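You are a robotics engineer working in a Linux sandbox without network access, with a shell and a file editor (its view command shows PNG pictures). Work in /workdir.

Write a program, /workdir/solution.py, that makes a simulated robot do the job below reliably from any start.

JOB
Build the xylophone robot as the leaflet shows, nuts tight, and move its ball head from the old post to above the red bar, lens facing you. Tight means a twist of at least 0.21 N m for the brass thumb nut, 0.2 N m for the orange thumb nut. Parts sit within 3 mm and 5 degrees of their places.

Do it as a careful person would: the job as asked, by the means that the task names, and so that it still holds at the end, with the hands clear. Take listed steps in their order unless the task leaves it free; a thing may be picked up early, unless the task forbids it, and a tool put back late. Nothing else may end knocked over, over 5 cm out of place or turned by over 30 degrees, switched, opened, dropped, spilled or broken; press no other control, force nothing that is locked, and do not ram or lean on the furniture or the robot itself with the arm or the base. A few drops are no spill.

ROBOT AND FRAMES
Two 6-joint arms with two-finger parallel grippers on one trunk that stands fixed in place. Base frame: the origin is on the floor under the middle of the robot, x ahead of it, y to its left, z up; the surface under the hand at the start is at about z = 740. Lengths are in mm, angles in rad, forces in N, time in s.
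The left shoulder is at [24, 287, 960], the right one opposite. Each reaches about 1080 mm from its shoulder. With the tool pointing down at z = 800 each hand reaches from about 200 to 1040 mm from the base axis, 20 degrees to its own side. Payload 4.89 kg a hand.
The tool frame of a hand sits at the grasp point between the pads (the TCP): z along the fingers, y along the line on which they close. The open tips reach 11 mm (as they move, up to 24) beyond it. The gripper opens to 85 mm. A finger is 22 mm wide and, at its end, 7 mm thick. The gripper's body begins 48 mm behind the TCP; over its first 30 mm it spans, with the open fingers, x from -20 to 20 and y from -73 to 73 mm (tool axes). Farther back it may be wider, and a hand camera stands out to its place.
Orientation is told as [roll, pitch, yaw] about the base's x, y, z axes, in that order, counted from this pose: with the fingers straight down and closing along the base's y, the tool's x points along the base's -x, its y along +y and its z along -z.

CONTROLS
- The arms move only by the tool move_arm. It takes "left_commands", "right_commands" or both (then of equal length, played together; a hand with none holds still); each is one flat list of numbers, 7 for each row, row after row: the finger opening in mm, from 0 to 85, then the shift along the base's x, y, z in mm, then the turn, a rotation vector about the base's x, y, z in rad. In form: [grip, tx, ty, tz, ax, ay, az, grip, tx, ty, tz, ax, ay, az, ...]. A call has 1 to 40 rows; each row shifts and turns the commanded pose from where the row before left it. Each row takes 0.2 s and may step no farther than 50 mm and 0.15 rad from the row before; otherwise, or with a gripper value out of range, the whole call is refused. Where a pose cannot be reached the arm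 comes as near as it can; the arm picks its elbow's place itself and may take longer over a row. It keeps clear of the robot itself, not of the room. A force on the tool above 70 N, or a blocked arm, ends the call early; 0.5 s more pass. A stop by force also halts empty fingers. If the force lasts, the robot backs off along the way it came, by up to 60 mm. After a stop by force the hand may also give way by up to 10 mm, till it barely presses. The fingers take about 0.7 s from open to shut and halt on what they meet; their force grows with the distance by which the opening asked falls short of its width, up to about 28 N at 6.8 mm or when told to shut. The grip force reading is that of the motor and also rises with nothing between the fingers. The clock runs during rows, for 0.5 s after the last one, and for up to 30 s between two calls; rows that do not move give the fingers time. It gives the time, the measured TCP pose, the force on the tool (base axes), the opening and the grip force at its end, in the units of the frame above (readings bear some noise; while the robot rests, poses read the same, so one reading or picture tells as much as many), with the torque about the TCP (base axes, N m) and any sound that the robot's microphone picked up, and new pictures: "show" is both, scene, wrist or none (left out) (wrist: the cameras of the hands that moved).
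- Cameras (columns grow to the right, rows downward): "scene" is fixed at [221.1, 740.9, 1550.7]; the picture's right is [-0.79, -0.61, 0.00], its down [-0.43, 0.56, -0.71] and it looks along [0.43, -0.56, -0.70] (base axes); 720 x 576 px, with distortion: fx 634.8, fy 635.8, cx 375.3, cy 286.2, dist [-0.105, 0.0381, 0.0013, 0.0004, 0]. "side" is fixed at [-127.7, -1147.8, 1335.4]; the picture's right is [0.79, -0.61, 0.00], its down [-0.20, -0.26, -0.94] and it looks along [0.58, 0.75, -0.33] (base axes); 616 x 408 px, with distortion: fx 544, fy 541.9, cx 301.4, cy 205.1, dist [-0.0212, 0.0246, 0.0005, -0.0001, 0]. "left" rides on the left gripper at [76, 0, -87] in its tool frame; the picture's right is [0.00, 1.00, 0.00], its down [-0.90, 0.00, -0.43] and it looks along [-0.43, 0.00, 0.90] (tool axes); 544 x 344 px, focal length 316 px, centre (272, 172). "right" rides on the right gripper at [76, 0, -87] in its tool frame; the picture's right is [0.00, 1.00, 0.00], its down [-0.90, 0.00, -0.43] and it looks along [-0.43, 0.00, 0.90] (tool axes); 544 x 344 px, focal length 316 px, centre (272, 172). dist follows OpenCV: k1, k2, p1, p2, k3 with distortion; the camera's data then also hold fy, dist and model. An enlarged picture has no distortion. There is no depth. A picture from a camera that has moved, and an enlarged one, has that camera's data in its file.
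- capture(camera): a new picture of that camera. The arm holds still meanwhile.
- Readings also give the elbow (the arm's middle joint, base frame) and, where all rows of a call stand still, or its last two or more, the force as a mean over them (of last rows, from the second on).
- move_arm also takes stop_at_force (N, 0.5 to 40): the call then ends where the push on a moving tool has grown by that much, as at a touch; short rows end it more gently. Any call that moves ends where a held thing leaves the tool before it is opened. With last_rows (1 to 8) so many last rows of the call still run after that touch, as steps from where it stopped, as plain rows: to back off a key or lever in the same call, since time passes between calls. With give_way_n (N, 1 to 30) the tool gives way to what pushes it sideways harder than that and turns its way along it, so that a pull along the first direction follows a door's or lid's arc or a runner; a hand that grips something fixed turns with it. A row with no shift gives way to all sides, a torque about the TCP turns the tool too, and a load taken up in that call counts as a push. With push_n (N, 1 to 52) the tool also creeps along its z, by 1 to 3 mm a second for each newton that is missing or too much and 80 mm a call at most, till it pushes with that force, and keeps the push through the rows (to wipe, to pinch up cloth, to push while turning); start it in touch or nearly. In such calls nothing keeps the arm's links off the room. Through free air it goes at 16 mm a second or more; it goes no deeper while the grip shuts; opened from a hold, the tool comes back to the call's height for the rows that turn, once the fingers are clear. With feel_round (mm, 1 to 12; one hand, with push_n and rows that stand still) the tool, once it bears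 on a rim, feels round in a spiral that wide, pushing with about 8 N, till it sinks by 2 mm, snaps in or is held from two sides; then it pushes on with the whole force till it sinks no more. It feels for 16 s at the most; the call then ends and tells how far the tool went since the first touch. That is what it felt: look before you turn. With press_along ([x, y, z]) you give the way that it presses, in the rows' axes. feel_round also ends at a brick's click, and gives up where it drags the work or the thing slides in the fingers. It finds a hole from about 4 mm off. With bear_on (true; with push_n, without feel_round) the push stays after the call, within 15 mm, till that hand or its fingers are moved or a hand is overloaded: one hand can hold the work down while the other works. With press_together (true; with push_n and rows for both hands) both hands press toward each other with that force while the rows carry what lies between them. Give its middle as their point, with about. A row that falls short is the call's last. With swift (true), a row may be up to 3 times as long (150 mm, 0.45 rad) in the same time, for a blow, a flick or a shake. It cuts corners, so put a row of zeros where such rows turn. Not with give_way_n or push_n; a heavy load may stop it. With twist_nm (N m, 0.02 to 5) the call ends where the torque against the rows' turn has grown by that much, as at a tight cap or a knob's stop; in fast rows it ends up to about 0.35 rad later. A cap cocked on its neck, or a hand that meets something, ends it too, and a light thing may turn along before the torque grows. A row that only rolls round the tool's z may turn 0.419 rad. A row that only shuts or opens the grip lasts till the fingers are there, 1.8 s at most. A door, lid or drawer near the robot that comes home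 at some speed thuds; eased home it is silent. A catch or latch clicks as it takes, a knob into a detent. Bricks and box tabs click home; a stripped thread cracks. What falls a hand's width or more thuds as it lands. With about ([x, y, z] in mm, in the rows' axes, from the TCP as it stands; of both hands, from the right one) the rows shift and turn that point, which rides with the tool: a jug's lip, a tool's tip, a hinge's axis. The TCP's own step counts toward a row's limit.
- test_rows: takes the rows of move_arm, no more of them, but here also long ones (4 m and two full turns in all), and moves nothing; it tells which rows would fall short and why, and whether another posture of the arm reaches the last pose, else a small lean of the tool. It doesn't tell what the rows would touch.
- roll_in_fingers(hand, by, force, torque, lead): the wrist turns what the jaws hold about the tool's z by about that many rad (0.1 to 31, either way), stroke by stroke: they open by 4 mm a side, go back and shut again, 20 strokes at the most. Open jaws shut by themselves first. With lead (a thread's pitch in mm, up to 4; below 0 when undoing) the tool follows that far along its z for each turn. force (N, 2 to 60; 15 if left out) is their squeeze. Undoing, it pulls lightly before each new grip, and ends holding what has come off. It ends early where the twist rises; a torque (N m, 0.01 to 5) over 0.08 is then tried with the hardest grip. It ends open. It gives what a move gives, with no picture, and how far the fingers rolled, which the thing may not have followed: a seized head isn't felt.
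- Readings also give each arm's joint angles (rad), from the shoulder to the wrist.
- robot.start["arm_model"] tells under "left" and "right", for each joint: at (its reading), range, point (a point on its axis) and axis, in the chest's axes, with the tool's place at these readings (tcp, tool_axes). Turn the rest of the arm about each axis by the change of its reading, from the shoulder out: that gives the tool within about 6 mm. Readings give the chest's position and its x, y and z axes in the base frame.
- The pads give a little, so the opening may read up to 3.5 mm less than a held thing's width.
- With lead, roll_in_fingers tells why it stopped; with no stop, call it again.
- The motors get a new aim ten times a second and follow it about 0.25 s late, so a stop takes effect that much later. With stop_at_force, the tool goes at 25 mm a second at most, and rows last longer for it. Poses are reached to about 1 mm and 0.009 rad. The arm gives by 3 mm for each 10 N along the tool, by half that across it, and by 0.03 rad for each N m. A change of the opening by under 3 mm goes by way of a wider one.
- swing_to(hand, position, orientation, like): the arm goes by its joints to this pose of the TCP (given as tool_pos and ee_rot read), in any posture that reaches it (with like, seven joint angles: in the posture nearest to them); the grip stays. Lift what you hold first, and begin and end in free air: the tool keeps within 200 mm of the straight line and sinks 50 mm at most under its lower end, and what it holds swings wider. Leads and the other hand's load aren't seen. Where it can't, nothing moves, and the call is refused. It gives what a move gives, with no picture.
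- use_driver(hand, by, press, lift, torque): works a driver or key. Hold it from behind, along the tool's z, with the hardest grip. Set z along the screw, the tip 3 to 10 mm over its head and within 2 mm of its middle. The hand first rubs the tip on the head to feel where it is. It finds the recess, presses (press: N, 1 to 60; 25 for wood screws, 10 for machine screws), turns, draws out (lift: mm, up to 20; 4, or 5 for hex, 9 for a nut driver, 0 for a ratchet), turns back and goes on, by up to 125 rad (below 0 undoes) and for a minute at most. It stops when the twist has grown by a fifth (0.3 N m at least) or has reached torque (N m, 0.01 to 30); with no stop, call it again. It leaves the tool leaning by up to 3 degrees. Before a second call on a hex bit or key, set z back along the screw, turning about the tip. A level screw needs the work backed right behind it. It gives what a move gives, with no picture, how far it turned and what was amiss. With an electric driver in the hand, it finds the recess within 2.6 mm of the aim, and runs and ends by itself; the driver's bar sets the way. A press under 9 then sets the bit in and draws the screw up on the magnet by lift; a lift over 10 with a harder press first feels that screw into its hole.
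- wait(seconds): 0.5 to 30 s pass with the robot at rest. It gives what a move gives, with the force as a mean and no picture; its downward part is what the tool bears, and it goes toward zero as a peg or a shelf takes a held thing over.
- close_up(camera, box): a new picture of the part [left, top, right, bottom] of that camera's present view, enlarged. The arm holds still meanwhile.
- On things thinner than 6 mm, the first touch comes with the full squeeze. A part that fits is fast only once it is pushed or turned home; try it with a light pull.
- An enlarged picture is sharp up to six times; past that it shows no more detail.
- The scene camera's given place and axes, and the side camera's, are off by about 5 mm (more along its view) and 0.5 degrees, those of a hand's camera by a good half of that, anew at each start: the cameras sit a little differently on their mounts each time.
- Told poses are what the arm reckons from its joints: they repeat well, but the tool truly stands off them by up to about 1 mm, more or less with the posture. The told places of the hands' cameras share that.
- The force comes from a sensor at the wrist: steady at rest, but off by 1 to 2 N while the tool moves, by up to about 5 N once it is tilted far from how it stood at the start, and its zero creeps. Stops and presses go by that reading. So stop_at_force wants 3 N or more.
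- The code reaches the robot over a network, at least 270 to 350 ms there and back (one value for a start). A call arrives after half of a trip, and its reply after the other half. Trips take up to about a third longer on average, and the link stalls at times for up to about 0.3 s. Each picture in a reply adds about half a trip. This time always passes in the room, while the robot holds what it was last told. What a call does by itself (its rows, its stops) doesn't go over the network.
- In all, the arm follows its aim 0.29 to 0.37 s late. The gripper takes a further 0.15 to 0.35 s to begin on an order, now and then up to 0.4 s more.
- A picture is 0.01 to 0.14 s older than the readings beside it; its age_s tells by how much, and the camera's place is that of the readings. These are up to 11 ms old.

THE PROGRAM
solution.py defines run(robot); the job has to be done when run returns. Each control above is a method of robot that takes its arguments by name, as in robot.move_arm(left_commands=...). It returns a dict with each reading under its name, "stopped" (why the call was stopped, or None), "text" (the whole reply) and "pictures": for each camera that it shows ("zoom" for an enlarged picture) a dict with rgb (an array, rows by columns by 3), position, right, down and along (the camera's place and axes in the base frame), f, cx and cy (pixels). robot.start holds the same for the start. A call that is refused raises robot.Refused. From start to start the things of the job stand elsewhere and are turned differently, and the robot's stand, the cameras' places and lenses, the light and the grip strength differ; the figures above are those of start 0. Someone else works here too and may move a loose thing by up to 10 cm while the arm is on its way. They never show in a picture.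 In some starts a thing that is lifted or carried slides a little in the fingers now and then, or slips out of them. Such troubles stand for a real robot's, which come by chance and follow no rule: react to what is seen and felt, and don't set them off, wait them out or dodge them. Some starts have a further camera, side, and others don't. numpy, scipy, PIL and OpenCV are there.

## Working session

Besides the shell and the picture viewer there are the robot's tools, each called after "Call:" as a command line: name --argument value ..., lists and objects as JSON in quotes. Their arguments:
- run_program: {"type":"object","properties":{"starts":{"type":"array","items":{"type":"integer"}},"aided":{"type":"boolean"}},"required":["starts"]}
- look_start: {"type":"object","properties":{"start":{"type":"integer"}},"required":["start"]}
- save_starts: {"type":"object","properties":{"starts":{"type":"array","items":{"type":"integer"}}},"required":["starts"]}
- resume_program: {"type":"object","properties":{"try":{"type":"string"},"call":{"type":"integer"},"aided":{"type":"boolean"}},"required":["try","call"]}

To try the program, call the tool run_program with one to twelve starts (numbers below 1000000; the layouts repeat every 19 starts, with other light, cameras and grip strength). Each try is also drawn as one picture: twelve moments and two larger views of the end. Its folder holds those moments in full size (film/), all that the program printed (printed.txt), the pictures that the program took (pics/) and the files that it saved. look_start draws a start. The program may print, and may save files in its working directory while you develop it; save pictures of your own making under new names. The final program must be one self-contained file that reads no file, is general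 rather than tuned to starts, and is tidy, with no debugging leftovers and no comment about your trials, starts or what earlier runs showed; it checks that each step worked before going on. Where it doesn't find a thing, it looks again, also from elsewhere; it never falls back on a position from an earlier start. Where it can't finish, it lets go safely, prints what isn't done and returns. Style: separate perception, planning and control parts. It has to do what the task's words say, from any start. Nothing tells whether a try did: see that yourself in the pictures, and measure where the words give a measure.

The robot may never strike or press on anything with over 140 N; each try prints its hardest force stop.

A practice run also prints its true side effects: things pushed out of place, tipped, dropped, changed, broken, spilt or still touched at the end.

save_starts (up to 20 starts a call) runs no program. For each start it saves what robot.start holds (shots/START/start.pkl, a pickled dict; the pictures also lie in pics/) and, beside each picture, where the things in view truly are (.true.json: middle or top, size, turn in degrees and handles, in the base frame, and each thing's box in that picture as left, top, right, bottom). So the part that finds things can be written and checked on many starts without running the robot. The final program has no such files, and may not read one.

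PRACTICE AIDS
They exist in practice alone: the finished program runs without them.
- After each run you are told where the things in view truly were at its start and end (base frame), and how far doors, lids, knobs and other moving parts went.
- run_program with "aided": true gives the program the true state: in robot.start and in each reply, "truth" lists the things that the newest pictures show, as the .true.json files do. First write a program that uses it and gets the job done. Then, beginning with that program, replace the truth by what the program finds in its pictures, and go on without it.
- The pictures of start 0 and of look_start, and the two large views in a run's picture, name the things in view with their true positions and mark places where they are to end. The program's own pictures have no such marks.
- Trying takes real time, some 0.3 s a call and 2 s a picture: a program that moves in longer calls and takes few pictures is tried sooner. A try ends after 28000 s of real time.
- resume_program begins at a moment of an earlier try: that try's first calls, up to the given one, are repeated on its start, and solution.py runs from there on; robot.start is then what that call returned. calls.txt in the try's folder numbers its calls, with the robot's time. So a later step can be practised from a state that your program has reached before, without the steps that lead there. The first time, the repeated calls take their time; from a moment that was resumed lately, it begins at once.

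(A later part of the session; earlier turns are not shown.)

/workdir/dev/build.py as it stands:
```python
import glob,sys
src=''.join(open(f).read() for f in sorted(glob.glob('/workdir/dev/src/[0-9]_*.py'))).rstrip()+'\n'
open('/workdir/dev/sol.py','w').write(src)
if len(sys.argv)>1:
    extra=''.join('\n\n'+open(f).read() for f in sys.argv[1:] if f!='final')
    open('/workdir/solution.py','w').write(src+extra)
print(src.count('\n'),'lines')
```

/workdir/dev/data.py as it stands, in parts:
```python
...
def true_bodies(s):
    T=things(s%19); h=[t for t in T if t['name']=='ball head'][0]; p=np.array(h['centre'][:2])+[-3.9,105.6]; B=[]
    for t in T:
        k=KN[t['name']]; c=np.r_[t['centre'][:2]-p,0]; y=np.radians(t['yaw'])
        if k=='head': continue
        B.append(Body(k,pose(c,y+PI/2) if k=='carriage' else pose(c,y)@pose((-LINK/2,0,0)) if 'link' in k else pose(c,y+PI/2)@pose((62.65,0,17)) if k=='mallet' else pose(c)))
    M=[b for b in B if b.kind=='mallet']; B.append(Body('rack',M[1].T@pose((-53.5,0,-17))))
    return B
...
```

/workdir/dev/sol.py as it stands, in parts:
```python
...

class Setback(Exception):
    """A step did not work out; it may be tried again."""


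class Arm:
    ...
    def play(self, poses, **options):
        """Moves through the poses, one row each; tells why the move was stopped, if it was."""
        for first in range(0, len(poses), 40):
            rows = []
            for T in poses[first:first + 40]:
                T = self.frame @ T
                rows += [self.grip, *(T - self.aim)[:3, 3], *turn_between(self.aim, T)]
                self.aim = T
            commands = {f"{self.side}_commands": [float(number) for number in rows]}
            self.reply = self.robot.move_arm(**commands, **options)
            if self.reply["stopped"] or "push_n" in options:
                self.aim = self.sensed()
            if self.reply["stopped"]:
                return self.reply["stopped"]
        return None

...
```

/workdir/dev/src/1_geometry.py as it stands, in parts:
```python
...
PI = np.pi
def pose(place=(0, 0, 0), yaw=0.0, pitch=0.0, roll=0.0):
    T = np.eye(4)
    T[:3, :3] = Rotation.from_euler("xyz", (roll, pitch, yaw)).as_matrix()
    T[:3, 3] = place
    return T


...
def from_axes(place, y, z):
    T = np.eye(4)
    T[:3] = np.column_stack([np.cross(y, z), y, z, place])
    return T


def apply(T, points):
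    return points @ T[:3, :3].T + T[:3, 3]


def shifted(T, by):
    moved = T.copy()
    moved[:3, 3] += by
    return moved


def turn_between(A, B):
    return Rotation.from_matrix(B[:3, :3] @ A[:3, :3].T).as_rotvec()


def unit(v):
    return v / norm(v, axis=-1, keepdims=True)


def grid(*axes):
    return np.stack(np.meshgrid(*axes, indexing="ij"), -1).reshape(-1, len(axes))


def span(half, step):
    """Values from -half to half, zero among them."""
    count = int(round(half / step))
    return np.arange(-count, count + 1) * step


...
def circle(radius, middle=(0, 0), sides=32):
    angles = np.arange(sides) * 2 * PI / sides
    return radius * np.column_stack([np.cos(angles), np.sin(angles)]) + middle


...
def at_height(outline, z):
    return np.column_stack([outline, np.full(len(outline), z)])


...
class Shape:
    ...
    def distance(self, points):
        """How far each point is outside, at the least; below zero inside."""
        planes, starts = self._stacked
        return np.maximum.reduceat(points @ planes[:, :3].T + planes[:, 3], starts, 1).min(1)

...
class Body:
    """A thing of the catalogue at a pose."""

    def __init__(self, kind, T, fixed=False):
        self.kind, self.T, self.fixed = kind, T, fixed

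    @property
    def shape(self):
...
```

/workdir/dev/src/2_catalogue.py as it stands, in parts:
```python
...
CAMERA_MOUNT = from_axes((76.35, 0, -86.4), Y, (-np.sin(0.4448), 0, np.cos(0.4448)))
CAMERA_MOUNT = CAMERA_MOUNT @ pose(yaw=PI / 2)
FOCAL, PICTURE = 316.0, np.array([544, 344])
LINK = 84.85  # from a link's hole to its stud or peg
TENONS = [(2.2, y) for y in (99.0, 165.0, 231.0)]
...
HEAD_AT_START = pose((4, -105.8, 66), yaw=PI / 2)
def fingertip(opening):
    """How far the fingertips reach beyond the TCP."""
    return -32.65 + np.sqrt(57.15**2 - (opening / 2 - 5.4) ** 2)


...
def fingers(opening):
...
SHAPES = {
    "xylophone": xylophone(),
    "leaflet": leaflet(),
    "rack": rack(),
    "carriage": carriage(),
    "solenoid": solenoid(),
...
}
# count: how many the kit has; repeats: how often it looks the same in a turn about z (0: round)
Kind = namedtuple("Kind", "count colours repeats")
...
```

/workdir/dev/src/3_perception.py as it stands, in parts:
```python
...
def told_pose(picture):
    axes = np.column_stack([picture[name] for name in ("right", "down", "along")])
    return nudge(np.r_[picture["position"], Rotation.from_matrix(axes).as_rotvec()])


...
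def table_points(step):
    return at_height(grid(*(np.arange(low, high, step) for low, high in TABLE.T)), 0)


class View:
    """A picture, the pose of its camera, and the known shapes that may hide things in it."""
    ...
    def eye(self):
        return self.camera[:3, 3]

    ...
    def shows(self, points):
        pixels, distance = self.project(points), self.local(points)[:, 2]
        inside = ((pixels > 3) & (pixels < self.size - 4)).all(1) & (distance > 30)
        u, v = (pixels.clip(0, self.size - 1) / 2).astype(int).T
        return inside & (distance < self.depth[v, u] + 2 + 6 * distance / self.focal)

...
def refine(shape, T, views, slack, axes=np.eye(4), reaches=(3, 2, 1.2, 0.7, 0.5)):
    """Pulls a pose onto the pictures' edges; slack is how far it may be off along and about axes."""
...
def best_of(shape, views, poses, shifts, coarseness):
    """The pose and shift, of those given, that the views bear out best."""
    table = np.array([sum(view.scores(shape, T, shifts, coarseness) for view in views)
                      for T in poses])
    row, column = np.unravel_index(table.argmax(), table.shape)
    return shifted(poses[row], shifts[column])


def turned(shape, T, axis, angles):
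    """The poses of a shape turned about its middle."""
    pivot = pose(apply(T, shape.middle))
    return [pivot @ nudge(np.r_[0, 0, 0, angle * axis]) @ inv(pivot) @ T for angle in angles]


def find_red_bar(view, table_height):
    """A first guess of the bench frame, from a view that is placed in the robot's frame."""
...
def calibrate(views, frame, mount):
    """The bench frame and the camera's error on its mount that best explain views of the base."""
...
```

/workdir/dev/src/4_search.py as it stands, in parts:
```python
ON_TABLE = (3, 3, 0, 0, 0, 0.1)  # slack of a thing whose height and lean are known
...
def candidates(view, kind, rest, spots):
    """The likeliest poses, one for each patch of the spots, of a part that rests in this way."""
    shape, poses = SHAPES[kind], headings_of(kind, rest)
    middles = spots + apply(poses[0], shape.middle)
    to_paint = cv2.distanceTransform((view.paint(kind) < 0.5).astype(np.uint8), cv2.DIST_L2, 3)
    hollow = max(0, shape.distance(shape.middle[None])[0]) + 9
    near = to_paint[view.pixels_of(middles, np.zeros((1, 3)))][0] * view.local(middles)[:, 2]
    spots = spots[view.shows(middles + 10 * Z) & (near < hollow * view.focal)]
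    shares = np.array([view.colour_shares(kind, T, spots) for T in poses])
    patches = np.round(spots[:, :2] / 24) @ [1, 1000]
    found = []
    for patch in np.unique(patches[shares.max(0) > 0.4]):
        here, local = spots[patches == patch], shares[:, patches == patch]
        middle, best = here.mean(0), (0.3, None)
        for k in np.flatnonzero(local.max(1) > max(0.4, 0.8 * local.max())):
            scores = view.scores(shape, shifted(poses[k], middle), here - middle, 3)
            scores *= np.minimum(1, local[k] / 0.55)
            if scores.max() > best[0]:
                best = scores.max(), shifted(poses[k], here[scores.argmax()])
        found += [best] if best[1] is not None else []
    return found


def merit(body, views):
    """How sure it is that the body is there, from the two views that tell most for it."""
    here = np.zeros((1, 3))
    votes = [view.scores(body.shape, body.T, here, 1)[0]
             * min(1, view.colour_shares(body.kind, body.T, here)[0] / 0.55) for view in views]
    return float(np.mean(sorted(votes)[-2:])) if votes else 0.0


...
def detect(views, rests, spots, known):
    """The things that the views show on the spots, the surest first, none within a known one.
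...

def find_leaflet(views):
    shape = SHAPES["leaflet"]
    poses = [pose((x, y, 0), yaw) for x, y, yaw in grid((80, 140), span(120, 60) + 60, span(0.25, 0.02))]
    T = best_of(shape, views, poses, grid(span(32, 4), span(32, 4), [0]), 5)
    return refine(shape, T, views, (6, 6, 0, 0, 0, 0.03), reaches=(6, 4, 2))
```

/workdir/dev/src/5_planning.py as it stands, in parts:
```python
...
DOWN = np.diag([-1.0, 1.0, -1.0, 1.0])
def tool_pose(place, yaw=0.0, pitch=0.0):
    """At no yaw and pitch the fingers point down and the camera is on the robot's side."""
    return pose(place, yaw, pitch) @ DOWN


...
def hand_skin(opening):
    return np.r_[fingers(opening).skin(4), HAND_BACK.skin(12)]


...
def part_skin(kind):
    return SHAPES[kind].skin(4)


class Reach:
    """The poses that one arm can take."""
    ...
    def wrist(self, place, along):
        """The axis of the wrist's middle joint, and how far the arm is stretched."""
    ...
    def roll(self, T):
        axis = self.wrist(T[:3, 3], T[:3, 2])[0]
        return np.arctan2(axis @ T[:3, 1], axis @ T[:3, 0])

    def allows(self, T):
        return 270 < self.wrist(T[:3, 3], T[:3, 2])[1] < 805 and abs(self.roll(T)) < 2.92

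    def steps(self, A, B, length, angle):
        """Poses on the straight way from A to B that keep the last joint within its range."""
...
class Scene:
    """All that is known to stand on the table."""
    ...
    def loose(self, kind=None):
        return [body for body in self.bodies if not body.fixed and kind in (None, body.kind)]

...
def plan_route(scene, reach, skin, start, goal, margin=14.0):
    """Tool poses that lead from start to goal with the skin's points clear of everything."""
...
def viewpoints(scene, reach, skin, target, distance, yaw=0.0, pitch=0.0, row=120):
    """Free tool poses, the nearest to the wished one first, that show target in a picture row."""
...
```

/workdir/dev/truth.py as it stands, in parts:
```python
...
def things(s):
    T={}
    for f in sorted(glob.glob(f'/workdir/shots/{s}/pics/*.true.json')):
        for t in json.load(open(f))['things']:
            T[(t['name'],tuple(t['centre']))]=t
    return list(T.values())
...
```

```bash
cd /workdir; python3 - <<'E'
s=open('dev/src/1_geometry.py').read()
s=s.replace('''    def __init__(self, kind, T, fixed=False):
        self.kind, self.T, self.fixed = kind, T, fixed
''','''    def __init__(self, kind, T, fixed=False):
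        self.kind, self.T, self.fixed = kind, T, fixed
        self.sureness = 1.0
''')
open('dev/src/1_geometry.py','w').write(s)

s=open('dev/src/2_catalogue.py').read()
a=s.index('# count: how many')
s=s[:a]+'''
# A place to hold a part by: a point between the pads, the line they close on, and its drawback.
Nip = namedtuple("Nip", "point axis width cost")


def round_nips(width, *heights):
    axes = at_height(circle(1, sides=24)[:12], 0)
    return [Nip(z * Z, axis, width, 2 * k) for k, z in enumerate(heights) for axis in axes]


CARRIAGE_NIPS = [Nip(np.array([x, 0, z]), axis, width, cost) for x, z, axis, width, cost in (
    (0, 15, Y, 28, 0), (0, 24, Y, 28, 1), (14, 15, Y, 28, 2), (-14, 15, Y, 28, 2),
    (0, 15, X, 61, 3), (0, 24, X, 61, 4))]
LINK_NIPS = [Nip(np.array([x, 0, 10.3]), Y, 28, cost) for x, cost in (
    (5, 0), (18, 2), (42, 6), (75, 8))] + [Nip(np.array([42, 0, 6]), Z, 12, 6)]
MALLET_NIPS = [Nip(-48 * X, Y, 6, 0), Nip(-66 * X, Y, 6, 2)]

# count: how many the kit has; repeats: how often it looks the same in a turn about z (0: round)
Kind = namedtuple("Kind", "count colours repeats nips")
KIT = {
    "rack": Kind(1, ["dark"], 2, []),
    "carriage": Kind(3, ["pale"], 1, CARRIAGE_NIPS),
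    "solenoid": Kind(3, ["dark", "copper"], 0, round_nips(18, 28, 18)),
    "mallet": Kind(3, ["wood", "violet"], 1, MALLET_NIPS),
    "column": Kind(1, ["pale"], 0, round_nips(32, 42, 28)),
    "collar": Kind(1, ["dark"], 0, round_nips(28, 10.3, 6)),
    "brass nut": Kind(1, ["brass"], 0, round_nips(29, 10.5)),
    "orange nut": Kind(1, ["orange"], 0, round_nips(25.5, 10.5)),
    "lower link": Kind(1, ["pale"], 1, LINK_NIPS),
    "upper link": Kind(1, ["teal"], 1, LINK_NIPS),
    "head": Kind(1, ["pale", "dark"], 1, [Nip(16 * Z, Y, 56, 0)]),
}
AS_LAID_OUT = [(kind, pose((0, 0, 17 if kind == "mallet" else 0))) for kind in KIT if kind != "head"]

# A part goes to a place on its parent, along a way; entry is how much of the way it is engaged.
Step = namedtuple("Step", "name kind parent place way entry thread", defaults=[None])
Thread = namedtuple("Thread", "pitch torque")
STEPS = [
    *(Step(f"carriage {k}", "carriage", "xylophone", pose((*tenon, 39.1)), -Z, 9.5)
      for k, tenon in enumerate(TENONS, 1)),
    *(Step(f"solenoid {k}", "solenoid", f"carriage {k}", pose((16.5, 0, 15.7)), -Z, 15.5)
      for k in (1, 2, 3)),
    *(Step(f"mallet {k}", "mallet", f"carriage {k}", pose((0, 0, 23)), X, 30.5) for k in (1, 2, 3)),
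    Step("column", "column", "xylophone", pose((0, 0, 39.1)), -Z, 81),
    Step("lower link", "lower link", "xylophone", pose((0, 0, 94.1), -0.75 * PI), -Z, 26),
    Step("brass nut", "brass nut", "xylophone", pose((0, 0, 106.1)), -Z, 14, Thread(1.25, 0.3)),
    Step("upper link", "upper link", "lower link", pose((LINK, 0, 12), -PI / 2), -Z, 24),
    Step("collar", "collar", "upper link", pose((LINK, 0, 12)), -Z, 25),
    Step("orange nut", "orange nut", "lower link", pose((LINK, 0, 24)), -Z, 12, Thread(1.0, 0.3)),
    Step("head", "head", "upper link", pose((LINK, 0, 24), PI / 4), -Z, 13),
]


'''
open('dev/src/2_catalogue.py','w').write(s)

s=open('dev/src/4_search.py').read()
a=s.index('def find_leaflet')
s=s[:a]+'''def find_leaflet(views):
    shape = SHAPES["leaflet"]
    places = grid((80, 140), span(120, 60) + 60, span(0.25, 0.02))
    poses = [pose((x, y, 0), yaw) for x, y, yaw in places]
    T = best_of(shape, views, poses, grid(span(32, 4), span(32, 4), [0]), 5)
    return refine(shape, T, views, (6, 6, 0, 0, 0, 0.03), reaches=(6, 4, 2))


def follow(body, views, distance=6, angle=0.1):
    """Fits a resting body anew, which may have slid or turned by this much."""
    angles = span(angle, 1.5 / body.shape.radius) if KIT[body.kind].repeats else [0]
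    shifts = grid(span(distance, 1.5), span(distance, 1.5), [0])
    T = best_of(body.shape, views, turned(body.shape, body.T, Z, angles), shifts, 1.5)
    return refine(body.shape, T, views, ON_TABLE, reaches=(2, 1.2, 0.7, 0.5))


def fit_in_hand(load, view):
    """Fits a held part, which may have slid between the pads; the pose is in the tool's frame."""
    shape, T, axes = load.shape, view.tool @ load.T, view.tool[:3, :3]
    pivot = view.tool @ pose((0, 0, 16))
    poses = [pivot @ pose(pitch=a) @ inv(pivot) @ T for a in span(0.45, 1.5 / shape.radius)]
    shifts = grid(span(9, 1.5), [0], span(15, 1.5)) @ axes.T
    slack = (1.5, 0.5, 1.5, 0.008, 0.04, 0.008)
    unmoved, moved = (refine(shape, guess, [view], slack, view.tool, (2, 1.2, 0.7, 0.5))
                      for guess in (T, best_of(shape, [view], poses, shifts, 1.5)))
    fit = moved if moved.support > unmoved.support + 0.03 else unmoved
    return fit._replace(T=inv(view.tool) @ fit.T)


def fit_in_place(body, way, views):
    """Fits a part that is on its seat but may stand out from it against the way it went in."""
    shifts = np.arange(-2.0, 20)[:, None] * -way
    T = best_of(body.shape, views, [body.T], shifts, 1)
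    turn = 0.03 if KIT[body.kind].repeats else 0
    return refine(body.shape, T, views, (*(0.5 + 1.5 * abs(way)), 0, 0, turn),
                  reaches=(2, 1.2, 0.7, 0.5))


def review(scene, views, spots, rests):
    """Brings the scene up to date with what the views show on these spots of the table."""
    for body in scene.loose():
        core = apply(body.T, body.shape.core)
        seeing = [view for view in views if view.shows(core + 10 * Z).mean() > 0.7]
        if seeing and norm((spots - body.middle)[:, :2], axis=1).min() < 10:
            body.T = follow(body, seeing).T
            body.sureness = merit(body, seeing)
            if body.sureness < 0.35:
                scene.bodies.remove(body)
    for body in detect(views, rests, spots, scene.bodies):
        rivals = [other for other in scene.bodies if other.kind == body.kind
                  and other.sureness > body.sureness - 0.15]
        if body.sureness > (0.3 if len(rivals) < KIT[body.kind].count else 0.6):
            scene.bodies.append(body)


'''
s=s.replace('''    spots = spots[view.shows(middles + 10 * Z) & (near < hollow * view.focal)]
''','''    spots = spots[view.shows(middles + 10 * Z) & (near < hollow * view.focal)]
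''')
s=s.replace('''    found = []
    for kind, rest in rests:''','''    for body in known:
        near = norm(spots - body.middle, axis=1) < body.shape.radius
        near[near] = body.shape.distance(apply(inv(body.T), spots[near] + 4 * Z)) < 3
        spots = spots[~near]
    found = []
    for kind, rest in rests:''')
open('dev/src/4_search.py','w').write(s)

s=open('dev/src/5_planning.py').read()
s+='''HOVER = 65  # how far back from its grasp the hand stops to look
Grasp = namedtuple("Grasp", "cost tool width opening")
Plan = namedtuple("Plan", "cost arm body grasp goal is_final")


def backed_off(tool, by):
    return shifted(tool, -by * tool[:3, 2])


def lean_of(tool):
    return np.arccos(np.clip(-tool[2, 2], -1, 1))


def strain(reach, tool):
    stretch = reach.wrist(tool[:3, 3], tool[:3, 2])[1]
    return stretch / 300 + max(0, stretch - 760) / 25 + 0.3 * abs(reach.roll(tool))


def hand_gap(scene, tool, opening, skip):
    """The least distance of the hand from the table and from all things but one."""
    points = apply(tool, hand_skin(opening))
    return scene.gap(points, [skip], 12) if points[:, 2].min() > 1.5 else -1.0


def nip_poses(body, nip, leans):
    """Tool poses that hold a body at a nip, each with its drawback."""
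    across, point = body.T[:3, :3] @ nip.axis, apply(body.T, nip.point)
    if abs(across[2]) > 0.3:
        return
    for y, lean, dip in itertools.product((across, -across), leans, (7, 4)):
        cos, sin = np.cos(lean), abs(np.sin(lean))
        aside = (11 - dip / (cos + sin)) * min(1, abs(lean) / 0.5)
        behind_tip = (dip - (11 - aside) * sin) / cos
        in_tool = np.array([-np.sign(lean) * aside, 0, fingertip(nip.width) - behind_tip])
        upright = from_axes(point, y, unit(y * y[2] - Z))
        yield upright @ pose(pitch=lean) @ pose(-in_tool), nip.cost + 4 * abs(lean) + (7 - dip)


def plan_grasps(scene, arm, body, leans):
    """The grasps of a body that an arm can reach and come down to, the best first."""
    grasps, reach, now = [], arm.reach, arm.tool
    for nip in KIT[body.kind].nips:
        for tool, cost in nip_poses(body, nip, leans):
            if not (reach.allows(tool) and reach.allows(backed_off(tool, HOVER))):
                continue
            cost += strain(reach, tool) + 0.4 * norm(turn_between(now, tool))
            for play in (14, 7):
                opening = int(min(85, nip.width + play))
                gap = hand_gap(scene, tool, opening, body)
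                if gap > 1.5:
                    gap = min(gap, *(hand_gap(scene, backed_off(tool, by), opening, body)
                                     for by in (15, 35, HOVER)))
                own = apply(inv(body.T) @ tool, hand_skin(opening))
                if gap > 1.5 and body.shape.distance(own).min() > 1.5:
                    tightness = max(0, 9 - gap) ** 2 / 12 + (14 - play) / 5
                    grasps.append(Grasp(cost + tightness, tool, nip.width, opening))
                if gap > 9:
                    break
    return sorted(grasps, key=lambda grasp: grasp.cost)


def can_put(scene, reach, body, tool, width, way, entry):
    """Whether the hand can bring a body to this pose of the tool, let go and leave."""
    poses = tool, shifted(tool, -(entry + 12) * way), backed_off(tool, HOVER)
    return (all(reach.allows(T) for T in poses)
            and all(hand_gap(scene, T, int(width + 8), body) > 1 for T in poses))


def spins(kind, goal):
    return [goal] if KIT[kind].repeats else [goal @ pose(yaw=yaw) for yaw in span(PI, PI / 12)]


def plan_fitting(scene, arm, body, step, goal):
    """The best way for an arm to take a body straight to its goal, fingers down."""
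    options, reach = [], arm.reach
    for grasp in plan_grasps(scene, arm, body, [0.0])[:40]:
        for spun in spins(body.kind, goal):
            tool = spun @ inv(body.T) @ grasp.tool
            if lean_of(tool) < (0.05 if step.thread else 0.15) and reach.allows(tool):
                cost = grasp.cost + strain(reach, tool) + 1 + tool[0, 0]
                options.append((Plan(cost, arm, body, grasp, spun, True), tool))
    for plan, tool in sorted(options, key=lambda option: option[0].cost):
        if can_put(scene, reach, body, tool, plan.grasp.width, step.way, step.entry):
            return plan
    return None


def free_spots(scene, body):
    """Open places in front of the xylophone, the roomiest first."""
    spots = at_height(grid(np.arange(-390, -230, 30.0), np.arange(-330, 480, 30.0)), 0)
    room = np.array([scene.gap(spot[None] + 5 * Z, [body], 110) for spot in spots])
    detour = norm(spots - body.middle, axis=1) + norm(spots - (0, 60, 0), axis=1)
    return spots[np.argsort(detour / 30 - room)][:4]


def resting_on(shape, spot, yaw, across, up):
    """The pose on a spot of the table with this side up, and this line of it at a yaw from y."""
    T = pose(yaw=yaw) @ inv(from_axes(np.zeros(3), across, up))
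    middle, lowest = apply(T, shape.middle), apply(T, shape.corners)[:, 2].min()
    return shifted(T, spot - (middle[0], middle[1], lowest))


def plan_setting_down(scene, arm, body, held, width, spots):
    """Where to set down a body that is at this pose in the tool: as near to upright as can be."""
    across, reach, options = held[1, :3], arm.reach, []
    sides = [(Z, 0)] + [(up, 15) for up in (X, -X, Y, -Y)] + [(-Z, 30)]
    if not KIT[body.kind].repeats:
        sides = [(Z, 0), (np.cross(across, Z), 15), (np.cross(Z, across), 15), (-Z, 30)]
    for up, cost in sides:
        if abs(up @ across) > 0.2 or norm(up) < 0.9:
            continue
        level = unit(across - up * (up @ across))
        for k, spot in enumerate(spots):
            for yaw in span(PI, PI / 4)[1:]:
                goal = resting_on(body.shape, spot, yaw, level, unit(up))
                tool = goal @ inv(held)
                if lean_of(tool) < 1.1 and reach.allows(tool):
                    turn = 0.3 * norm(turn_between(body.T, goal))
                    options.append((cost + k + turn + strain(reach, tool) + 2 * lean_of(tool), goal))
    for cost, goal in sorted(options, key=lambda option: option[0]):
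        if can_put(scene, reach, body, goal @ inv(held), width, -Z, 0):
            return cost, goal
    return None


def plan_regrasp(scene, arm, body):
    """The best way for an arm to take a body to an open place, and to right it if it lies."""
    plans, spots = [], free_spots(scene, body)
    upright = body.T[2, 2] > 0.9
    leans = span(0.6, 0.15) if upright else span(1.05, 0.15)
    for grasp in plan_grasps(scene, arm, body, leans)[:8 if upright else 120]:
        if plans and grasp.cost > min(plan.cost for plan in plans):
            break
        found = plan_setting_down(scene, arm, body, inv(grasp.tool) @ body.T, grasp.width, spots)
        if found:
            no_gain = 40 * (found[1][2, 2] < min(0.9, body.T[2, 2] + 0.5))
            plans.append(Plan(grasp.cost + found[0] + no_gain, arm, body, grasp, found[1], False))
    return min(plans, key=lambda plan: plan.cost, default=None)


def plan_step(scene, arms, step, goal):
    """Which of the loose parts to take for a step, with which arm, how, and where to."""
    def rank(plan):
        nearness = norm(plan.body.middle - plan.arm.tool[:3, 3]) / 60
        return plan.cost + min(nearness, 4) + 40 * max(0, 0.55 - plan.body.sureness)

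    pairs = list(itertools.product(arms, scene.loose(step.kind)))
    plans = [plan_fitting(scene, arm, body, step, goal) for arm, body in pairs]
    if not any(plan and plan.grasp.cost < 12 for plan in plans):
        plans += [plan_regrasp(scene, arm, body) for arm, body in pairs]
    return min(filter(None, plans), key=rank, default=None)


'''
open('dev/src/5_planning.py','w').write(s)
E
cat > dev/src/6_control.py <<'E'
# ======================================================================================
# Control
# ======================================================================================


class Setback(Exception):
    """A step did not work out; it may be tried again."""


class Slipped(Setback):
    """The held part has left the fingers."""


class Arm:
    """One arm with its gripper and camera, commanded in the bench frame."""

    def __init__(self, robot, side, scene):
        self.robot, self.side, self.scene = robot, side, scene
        self.reply = robot.start
        self.frame = np.eye(4)  # the bench frame, as this arm finds it in the robot's frame
        self.mount = np.eye(4)  # how the camera truly sits, from where it is told to
        self.bias = np.zeros(3)  # from the tool's reading to where the camera's data put it
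        self.aim = self.sensed()  # the commanded pose, in the robot's frame
        self.grip = float(self.opening)
        self.load = None  # the held Body, with its pose in the tool's frame
        self.parked = False

    def read(self, name):
        return np.array(self.reply[f"{self.side}_{name}"], float)

    def sensed(self):
        return pose(self.read("tool_pos") + self.bias, *self.read("ee_rot")[::-1]) @ DOWN

    @property
    def tool(self):
        return inv(self.frame) @ self.sensed()

    @property
    def force(self):
        return self.read("contact_force") @ self.frame[:3, :3]

    @property
    def reach(self):
        start = self.robot.start
        shoulder = np.add(start["chest position"], start["arm_model"][self.side]["point"][0])
        return Reach(self.side, apply(inv(self.frame), shoulder))

    @property
    def opening(self):
        return int(np.clip(round(float(self.read("gripper_width"))), 0, 85))

    @property
    def skin(self):
        held = [apply(self.load.T, part_skin(self.load.kind))] if self.load else []
        return np.concatenate([hand_skin(self.opening)] + held)

    def play(self, poses, **options):
        """Moves through the poses, one row each; tells why the move was stopped, if it was."""
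        self.parked, before = False, self.opening
        for first in range(0, len(poses), 40):
            rows = []
            for T in poses[first:first + 40]:
                T = self.frame @ T
                rows += [self.grip, *(T - self.aim)[:3, 3], *turn_between(self.aim, T)]
                self.aim = T
            commands = {f"{self.side}_commands": [float(number) for number in rows]}
            self.reply = self.robot.move_arm(**commands, **options)
            stopped = self.reply["stopped"]
            if stopped or "push_n" in options:
                self.aim = self.sensed()
            if self.load and (self.opening < 0.5 * before or "left the" in str(stopped)):
                raise Slipped(f"the {self.load.kind} slipped out of the fingers")
            if stopped:
                return stopped
        return None

    def move(self, *goals, step=42, **options):
        poses = [inv(self.frame) @ self.aim]
        for goal in goals:
            poses += self.reach.steps(poses[-1], goal, step, 0.12) + [goal]
        return self.play(poses[1:-1], **options)

    def stand(self, rows, **options):
        return self.play([inv(self.frame) @ self.aim] * rows, **options)

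    def set_grip(self, opening):
        self.grip = float(opening)
        self.stand(3)

    def travel(self, goal):
        route = plan_route(self.scene, self.reach, self.skin, self.tool, goal)
        if route is None:
            raise Setback("there is no free way for the hand")
        stopped = self.move(*route) if route else None
        if stopped:
            raise Setback(f"the arm was stopped on its way ({stopped})")

    def park(self):
        if not self.parked:
            self.travel(inv(self.frame) @ tool_pose((430, 620 * self.reach.sign, 1120)))
        self.parked = True

    def view_of(self, picture, skip=()):
        told = inv(self.frame) @ told_pose(picture)
        tool = told @ inv(CAMERA_MOUNT)
        blockers = [(fingers(self.opening), tool)]
        blockers += [(body.shape, body.T) for body in self.scene.bodies
                     if body.fixed and body not in skip]
        if self.load and self.load not in skip:
            blockers.append((self.load.shape, tool @ self.load.T))
        return View(picture, told @ self.mount, tool, blockers)

    def picture(self, at=None, radius=None):
        """The camera's whole view, or an enlargement of what is within a radius of a point."""
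        if at is None:
            picture = self.robot.capture(camera=self.side)["pictures"][self.side]
        else:
            local = apply(inv(self.tool @ CAMERA_MOUNT), at)
            depth = max(local[2], 30)
            half = PICTURE / 2 * np.clip(2 * radius * FOCAL / depth / PICTURE[1], 1 / 6, 0.999)
            middle = np.clip(PICTURE / 2 + FOCAL * local[:2] / depth, half, PICTURE - half)
            box = [float(edge) for edge in np.r_[middle - half, middle + half]]
            picture = self.robot.close_up(camera=self.side, box=box)["pictures"]["zoom"]
        self.bias += (told_pose(picture) @ inv(CAMERA_MOUNT) - self.sensed())[:3, 3] / 2
        return picture

    def settle(self):
        """In free air, takes the pose that the tool has come to as the commanded one."""
        self.aim = shifted(self.aim, (self.sensed() - self.aim)[:3, 3])
        if norm(turn_between(self.aim, self.sensed())) > 0.008:
            self.aim = self.sensed()

    def face(self, target, distance, **wishes):
        """Takes the camera to where it has the target in view, and gives its picture."""
        options = viewpoints(self.scene, self.reach, self.skin, target, distance, **wishes)
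        for T in itertools.islice(options, 4):
            if plan_route(self.scene, self.reach, self.skin, self.tool, T) is not None:
                self.travel(T)
                return self.picture()
        raise Setback("there is no place to look from")

    def register(self, picture):
        """Takes up the small error that the arm has in its present posture."""
        base = self.scene.bodies[0]
        fit = refine(base.shape, base.T, [self.view_of(picture, [base])], (1, 1, 0.4, 0, 0, 0),
                     reaches=(2, 1.2, 0.7))
        if fit.support > 0.5 and fit.seen > 80:
            self.frame = self.frame @ fit.T

    def check_load(self):
        """Measures how the held part sits in the fingers now."""
        load = self.load
        picture = self.picture(apply(self.tool, load.middle), load.shape.radius + 12)
        fit = fit_in_hand(load, self.view_of(picture, [load]))
        if fit.support > 0.35:
            load.T = fit.T
        return fit.support > 0.35

    def take(self, body, grasp):
        """Comes down on a part from above its grasp, grips it and lifts it."""
        self.grip = float(grasp.opening)
        top = apply(body.T, body.shape.corners)[:, 2].max()
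        above = np.clip(top + 30 - grasp.tool[2, 3], 15, HOVER)
        self.move(backed_off(grasp.tool, above))
        self.settle()
        if self.move(grasp.tool, step=5, stop_at_force=5):
            if norm((self.tool - grasp.tool)[:3, 3]) > 2.5:
                self.move(backed_off(grasp.tool, HOVER))
                raise Setback(f"the fingers met something on the way to the {body.kind}")
            self.move(backed_off(self.tool, 1.5))
        self.set_grip(0)
        if abs(self.opening - grasp.width) > 3.5:
            self.set_grip(grasp.opening)
            self.move(backed_off(grasp.tool, HOVER))
            raise Setback(f"the fingers did not close on the {body.kind}")
        self.scene.bodies.remove(body)
        self.load = Body(body.kind, inv(self.tool) @ body.T)
        self.load.T[1, 3] = (inv(grasp.tool) @ body.T)[1, 3]
        raised = shifted(grasp.tool, 20 * Z)
        self.move(raised, backed_off(raised, 25), step=15)

    def let_go(self):
        """Opens the fingers and draws them back; gives the part as it was left."""
        body, self.load = Body(self.load.kind, self.tool @ self.load.T), None
        self.scene.bodies.append(body)
        self.set_grip(self.opening + 8)
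        self.move(backed_off(self.tool, 20), backed_off(self.tool, HOVER), step=20)
        return body

    def set_down(self, goal):
        """Puts the held part on the table."""
        self.travel(shifted(goal @ inv(self.load.T), 20 * Z))
        self.check_load()
        self.settle()
        tool = goal @ inv(self.load.T)
        self.move(shifted(tool, 8 * Z))
        self.move(shifted(tool, -3 * Z), step=2, stop_at_force=3)
        self.let_go().T = goal

    def press(self, way, **options):
        """Pushes the held part on along a way for as long as it goes, and eases off again."""
        way_for_robot = [float(x) for x in self.frame[:3, :3] @ way]
        for _ in range(4):
            before = self.tool
            self.stand(8, push_n=PUSH, press_along=way_for_robot, **options)
            if (self.tool - before)[:3, 3] @ way < 4 or "feel_round" in options:
                break
        give = GIVE * (0.5 + 0.5 * abs(way @ self.tool[:3, 2]))
        self.move(shifted(self.tool, -(PUSH - 2) * give * way))
        self.aim = self.sensed()

    def insert(self, step, goal):
        """Feels the held part into its place; tells how far it still stands out."""
        def standing_out():
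            return (goal - self.tool @ self.load.T)[:3, 3] @ step.way

        enough = step.entry - 2.5 if step.thread else 2.5
        tool = goal @ inv(self.load.T)
        self.settle()
        self.move(shifted(tool, -(step.entry + 4) * step.way), step=10)
        self.move(shifted(tool, 1.5 * step.way), step=4, stop_at_force=4)
        self.press(step.way, give_way_n=1.5)
        if standing_out() > enough:
            self.press(step.way, feel_round=3)
            self.press(step.way, give_way_n=1.5)
        self.check_load()
        return standing_out() < enough

    def tighten(self, thread):
        """Turns the held nut down until it takes the torque; the fingers end open."""
        self.load = None
        for _ in range(6):
            self.reply = self.robot.roll_in_fingers(
                hand=self.side, by=31, lead=thread.pitch, torque=thread.torque)
            if self.reply["stopped"]:
                break
        self.aim, self.grip = self.sensed(), float(self.opening)
        self.move(backed_off(self.tool, HOVER), step=20)
        return "torque asked for" in str(self.reply_of_roll)


E
python3 - <<'E'
s=open('/workdir/dev/src/6_control.py').read()
s=s.replace('''            if self.reply["stopped"]:
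                break
        self.aim, self.grip''','''            stopped = self.reply["stopped"]
            if stopped:
                break
        self.aim, self.grip''').replace('str(self.reply_of_roll)','str(stopped)')
s=s.replace('''

class Setback(Exception)''','''
PUSH = 9  # N; a part slides in the fingers when it is pushed much harder
GIVE = 0.3  # mm that the arm gives along the tool for each N


class Setback(Exception)''',1)
open('/workdir/dev/src/6_control.py','w').write(s)
E
cat > dev/src/7_job.py <<'E'
# ======================================================================================
# The job
# ======================================================================================

SURVEY = {
    "left": [(40, 90), (150, 450), (-70, 450), (-290, 430), (-290, 60)],
    "right": [(40, -20), (150, -310), (-70, -310), (-290, -290)],
}
CALIBRATION = [(400, 0, 0), (215, 0, 0), (225, 1.4, 0), (225, 0, 0.35), (225, -1.4, 0),
               (225, 0, -0.45)]  # distance, yaw and pitch


class Builder:
    def __init__(self, robot):
        self.robot, self.scene = robot, Scene()
        self.arms = [Arm(robot, side, self.scene) for side in ("left", "right")]
        self.built = {"xylophone": self.scene.bodies[0]}

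    def use(self, arm):
        """Gets the other arm out of this one's way."""
        for other in self.arms:
            if other is not arm:
                other.park()
        return arm

    def find_bench(self):
        """A first guess of where the xylophone stands, by its red bar."""
        pictures = [self.robot.start["pictures"][arm.side] for arm in self.arms]
        places = [(arm, x, y * arm.reach.sign) for x in (520, 680, 400) for y in (130, 350)
                  for arm in self.arms]
        while pictures or places:
            if not pictures:
                arm, x, y = places.pop(0)
                arm.move(tool_pose((x, y, 1130)))
                pictures.append(arm.picture())
            picture = pictures.pop()
            frame = find_red_bar(View(picture, told_pose(picture), None, []), 740)
            if frame is not None:
                return frame
        raise Setback("the xylophone is not to be seen")

    def calibrate_arm(self, arm):
        target = np.array([-40, 85 + 55 * arm.reach.sign, 40])
        for nearer in (0, 20):
            views = [arm.view_of(arm.face(target, distance - nearer, yaw=yaw, pitch=pitch),
                                 self.scene.bodies[:1]) for distance, yaw, pitch in CALIBRATION]
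            arm.frame, arm.mount, support = calibrate(views, arm.frame, arm.mount)
            if support > 0.65:
                return
        raise Setback("the pictures do not fit the xylophone")

    def overview(self, arm, **wishes):
        return [(arm, self.use(arm).face(np.r_[place, 0], 430, **wishes))
                for place in SURVEY[arm.side]]

    def get_to_know_the_table(self):
        frame = self.find_bench()
        head, leaflet = Body("head", HEAD_AT_START, True), Body("leaflet", pose((60, 60, 0)), True)
        self.scene.bodies += [head, leaflet]
        shots = []
        for arm in self.arms:
            arm.frame = frame
        for arm in self.arms[::-1]:
            self.use(arm).set_grip(85)
            self.calibrate_arm(arm)
            shots += self.overview(arm)
        views = [arm.view_of(picture, [head, leaflet]) for arm, picture in shots]
        leaflet.T = find_leaflet([views[0], views[len(SURVEY["right"])]]).T
        head.T = follow(head, views, 3, PI).T
        review(self.scene, [arm.view_of(picture) for arm, picture in shots], table_points(3),
               AS_LAID_OUT)

    def search(self, kind, attempt):
        """Looks over the whole table again, from other sides."""
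        yaw, pitch = 0.5 * (-1) ** attempt, -0.15 * (attempt % 3)
        shots = [shot for arm in self.arms for shot in self.overview(arm, yaw=yaw, pitch=pitch)]
        review(self.scene, [arm.view_of(picture) for arm, picture in shots], table_points(3),
               [rest for rest in AS_LAID_OUT if rest[0] == kind])

    def goal_of(self, step):
        return self.built[step.parent].T @ step.place

    def pick_up(self, step, attempt):
        """Takes a part for the step once a look from just above it has borne the plan out."""
        looked_from = None
        for _ in range(8):
            plan = plan_step(self.scene, self.arms, step, self.goal_of(step))
            if plan is None:
                self.search(step.kind, attempt)
                raise Setback(f"no {step.kind} was found that the hands can take")
            arm, hover = self.use(plan.arm), backed_off(plan.grasp.tool, HOVER)
            if (looked_from is arm and norm((hover - arm.tool)[:3, 3]) < 25
                    and norm(turn_between(hover, arm.tool)) < 0.4):
                arm.take(plan.body, plan.grasp)
                return plan
            arm.grip = float(plan.grasp.opening)
            arm.travel(hover)
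            spots = table_points(3)
            spots = spots[norm((spots - plan.body.middle)[:, :2], axis=1) < 110]
            review(self.scene, [arm.view_of(arm.picture())], spots, AS_LAID_OUT)
            looked_from = arm
        raise Setback(f"the {step.kind} does not stay where it was seen")

    def remeasure(self, name, arm, picture):
        """Takes up the play that a built part has on its seat."""
        body = self.built[name]
        if body.kind in KIT:
            fit = refine(body.shape, body.T, [arm.view_of(picture, [body])],
                         (0.5, 0.5, 0, 0, 0, 0.015), reaches=(2, 1.2, 0.7, 0.5))
            if fit.support > 0.5:
                body.T = fit.T

    def fit_part(self, step, plan):
        """Takes the held part to its place, puts it in and lets go."""
        arm, spin = plan.arm, inv(self.goal_of(step)) @ plan.goal
        for _ in range(4):
            ready = shifted(self.goal_of(step) @ spin @ inv(arm.load.T), -(step.entry + 14) * step.way)
            arm.travel(ready) if norm((ready - arm.tool)[:3, 3]) > step.entry + 20 else arm.move(ready)
            picture = arm.picture()
            arm.register(picture)
            self.remeasure(step.parent, arm, picture)
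            goal = self.goal_of(step) @ spin
            if not arm.check_load():
                break
            tool = goal @ inv(arm.load.T)
            if lean_of(tool) > (0.06 if step.thread else 0.3):
                break
            if not can_put(self.scene, arm.reach, None, tool, arm.opening, step.way, step.entry):
                break
            if arm.insert(step, goal):
                return goal
        raise Setback(f"the {step.name} did not go in")

    def confirm(self, step, arm, goal):
        """Looks whether the part that the hand has left sits in its place."""
        body = Body(step.kind, goal, fixed=True)
        picture = arm.picture()
        arm.register(picture)
        close = arm.picture(body.middle, body.shape.radius + 15)
        fit = fit_in_place(body, step.way, [arm.view_of(picture), arm.view_of(close)])
        standing_out = (goal - fit.T)[:3, 3] @ step.way
        if fit.support < 0.4 or abs(standing_out) > 2.5:
            raise Setback(f"the {step.name} is not seen in its place")
        body.T = shifted(fit.T, (goal - fit.T)[2, 3] * Z)
        self.scene.bodies.append(body)
        self.built[step.name] = body

    def clear_hand(self, arm):
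        """Sets down whatever the hand holds."""
        if arm.load:
            body = Body(arm.load.kind, arm.tool @ arm.load.T)
            found = plan_setting_down(self.scene, arm, body, arm.load.T, arm.opening,
                                      free_spots(self.scene, body))
            if found is None:
                raise Setback(f"there is no place to set down the {body.kind}")
            arm.set_down(found[1])

    def attempt(self, step, count):
        plan = self.pick_up(step, count)
        arm = plan.arm
        if not plan.is_final:
            return arm.set_down(plan.goal)
        goal = self.fit_part(step, plan)
        if step.thread:
            if not arm.tighten(step.thread):
                raise Setback(f"the {step.name} did not get tight")
        else:
            self.scene.bodies.remove(arm.let_go())
        self.confirm(step, arm, goal)

    def do(self, step):
        for body in self.scene.bodies:
            if body.kind == step.kind and body not in self.built.values():
                body.fixed = False
        for count in range(8):
            try:
                for arm in self.arms:
                    self.clear_hand(arm)
                self.attempt(step, count)
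            except Slipped as setback:
                print(setback)
                raise
            except Setback as setback:
                print(setback)
            if step.name in self.built:
                return
        raise Setback(f"giving up on the {step.name}")

    def withdraw(self):
        for arm in sorted(self.arms, key=lambda arm: arm.parked):
            self.clear_hand(arm)
            arm.park()


def run(robot):
    builder = Builder(robot)
    try:
        builder.get_to_know_the_table()
        for step in STEPS:
            builder.do(step)
    except (Setback, robot.Refused) as trouble:
        print(trouble)
    builder.withdraw()
    undone = [step.name for step in STEPS if step.name not in builder.built]
    print("not done: " + ", ".join(undone) if undone else "the xylophone robot is built")
E
cat > dev/t3.py <<'E'
import sys; sys.path.insert(0,'dev')
from data import *
from truth import things
class FA:
    def __init__(s,side,F):
        s.side=side; s.reach=Reach(side,apply(inv(F),np.array([60,420 if side=='left' else -420,960.]))); s.tool=inv(F)@tool_pose((430,620*s.reach.sign,1120))
LEAF={0:(118,64,0),3:(120,51,.01),4:(99,82,.02),5:(121,28,0),6:(107,85,-.02),9:(118,65,0),11:(123,85,.01),14:(109,86,-.06),15:(90,-56,.1),17:(106,52,-.07)}
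for s in map(int,sys.argv[1:]):
    h=[t for t in things(s) if t['name']=='ball head'][0]; F=pose(np.r_[np.array(h['centre'][:2])+[-3.9,105.6],740])
    sc=Scene(); L=LEAF.get(s,(120,70,0)); sc.bodies+=true_bodies(s)+[Body('head',HEAD_AT_START),Body('leaflet',pose((L[0],L[1],0),L[2]),True)]
    arms=[FA('left',F),FA('right',F)]; built={'xylophone':sc.bodies[0]}; txt=[]; t0=time.time()
    for st in STEPS:
        for k in range(4):
            p=plan_step(sc,arms,st,built[st.parent].T@st.place)
            if p is None: txt.append(st.name+' NOPLAN'); break
            held=inv(p.grasp.tool)@p.body.T; sc.bodies.remove(p.body)
            skin=np.r_[hand_skin(int(p.grasp.width)),apply(held,part_skin(st.kind))]
            end=shifted(p.goal@inv(held),-(st.entry+14)*st.way if p.is_final else 20*Z)
            r=plan_route(sc,p.arm.reach,skin,backed_off(shifted(p.grasp.tool,20*Z),25),end)
            r0=plan_route(sc,p.arm.reach,hand_skin(p.grasp.opening),p.arm.tool,backed_off(p.grasp.tool,HOVER))
            p.arm.tool=backed_off(p.goal@inv(held),HOVER)
            b=Body(st.kind,p.goal,p.is_final); sc.bodies.append(b)
            if r is None or r0 is None or not p.is_final or p.grasp.cost>7: txt.append(f"{st.name}:{p.arm.side[0]} c{p.grasp.cost:.0f} w{p.grasp.width} lean{lean_of(p.grasp.tool):.1f}"+('' if p.is_final else ' REGRASP')+(' NOROUTE' if r is None else '')+(' NOROUTE0' if r0 is None else ''))
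            if p.is_final: built[st.name]=b; break
        if st.name not in built: break
    print(s,f'{time.time()-t0:.0f}s',' | '.join(txt),flush=True)
E
python3 dev/build.py; export OMP_NUM_THREADS=1 OPENBLAS_NUM_THREADS=1; (python3 dev/t3.py 0 1 2 3 4 5 6 7 8 9 > /tmp/a.txt 2>&1 &  python3 dev/t3.py 10 11 12 13 14 15 16 17 18 > /tmp/b.txt 2>&1; wait); cat /tmp/a.txt /tmp/b.txt
```

```text
1603 lines
0 17s 
1 14s carriage 3:l c7 w28 lean0.0 | lower link:r c12 w28 lean0.0
2 14s 
3 10s 
4 19s solenoid 3:l c6 w18 lean0.1 REGRASP | brass nut:r c5 w29 lean0.3 REGRASP
5 12s lower link:r c10 w28 lean0.0
6 10s 
7 15s collar:r c10 w28 lean0.0
8 16s 
9 15s carriage 3:l c5 w28 lean0.4 REGRASP
10 5s carriage 3:l c3 w28 lean0.3 REGRASP | carriage 3:l c2 w28 lean0.1 REGRASP | carriage 3:l c2 w28 lean0.1 REGRASP | carriage 3:l c2 w28 lean0.1 REGRASP
11 16s 
12 10s 
13 12s carriage 3:l c6 w28 lean0.1 REGRASP
14 33s carriage 3:l c10 w61 lean0.1 REGRASP | brass nut:r c4 w29 lean0.3 REGRASP | collar:r c6 w28 lean0.3 REGRASP NOROUTE
15 12s 
16 14s carriage 3:l c2 w28 lean0.1 REGRASP | carriage 3:l c2 w28 lean0.1 REGRASP | column:r c4 w32 lean0.1 REGRASP | upper link:r c10 w28 lean0.0
17 15s carriage 3:l c9 w61 lean0.4 REGRASP | solenoid 2:l c4 w18 lean0.1 REGRASP | solenoid 3 NOPLAN
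18 14s 
```

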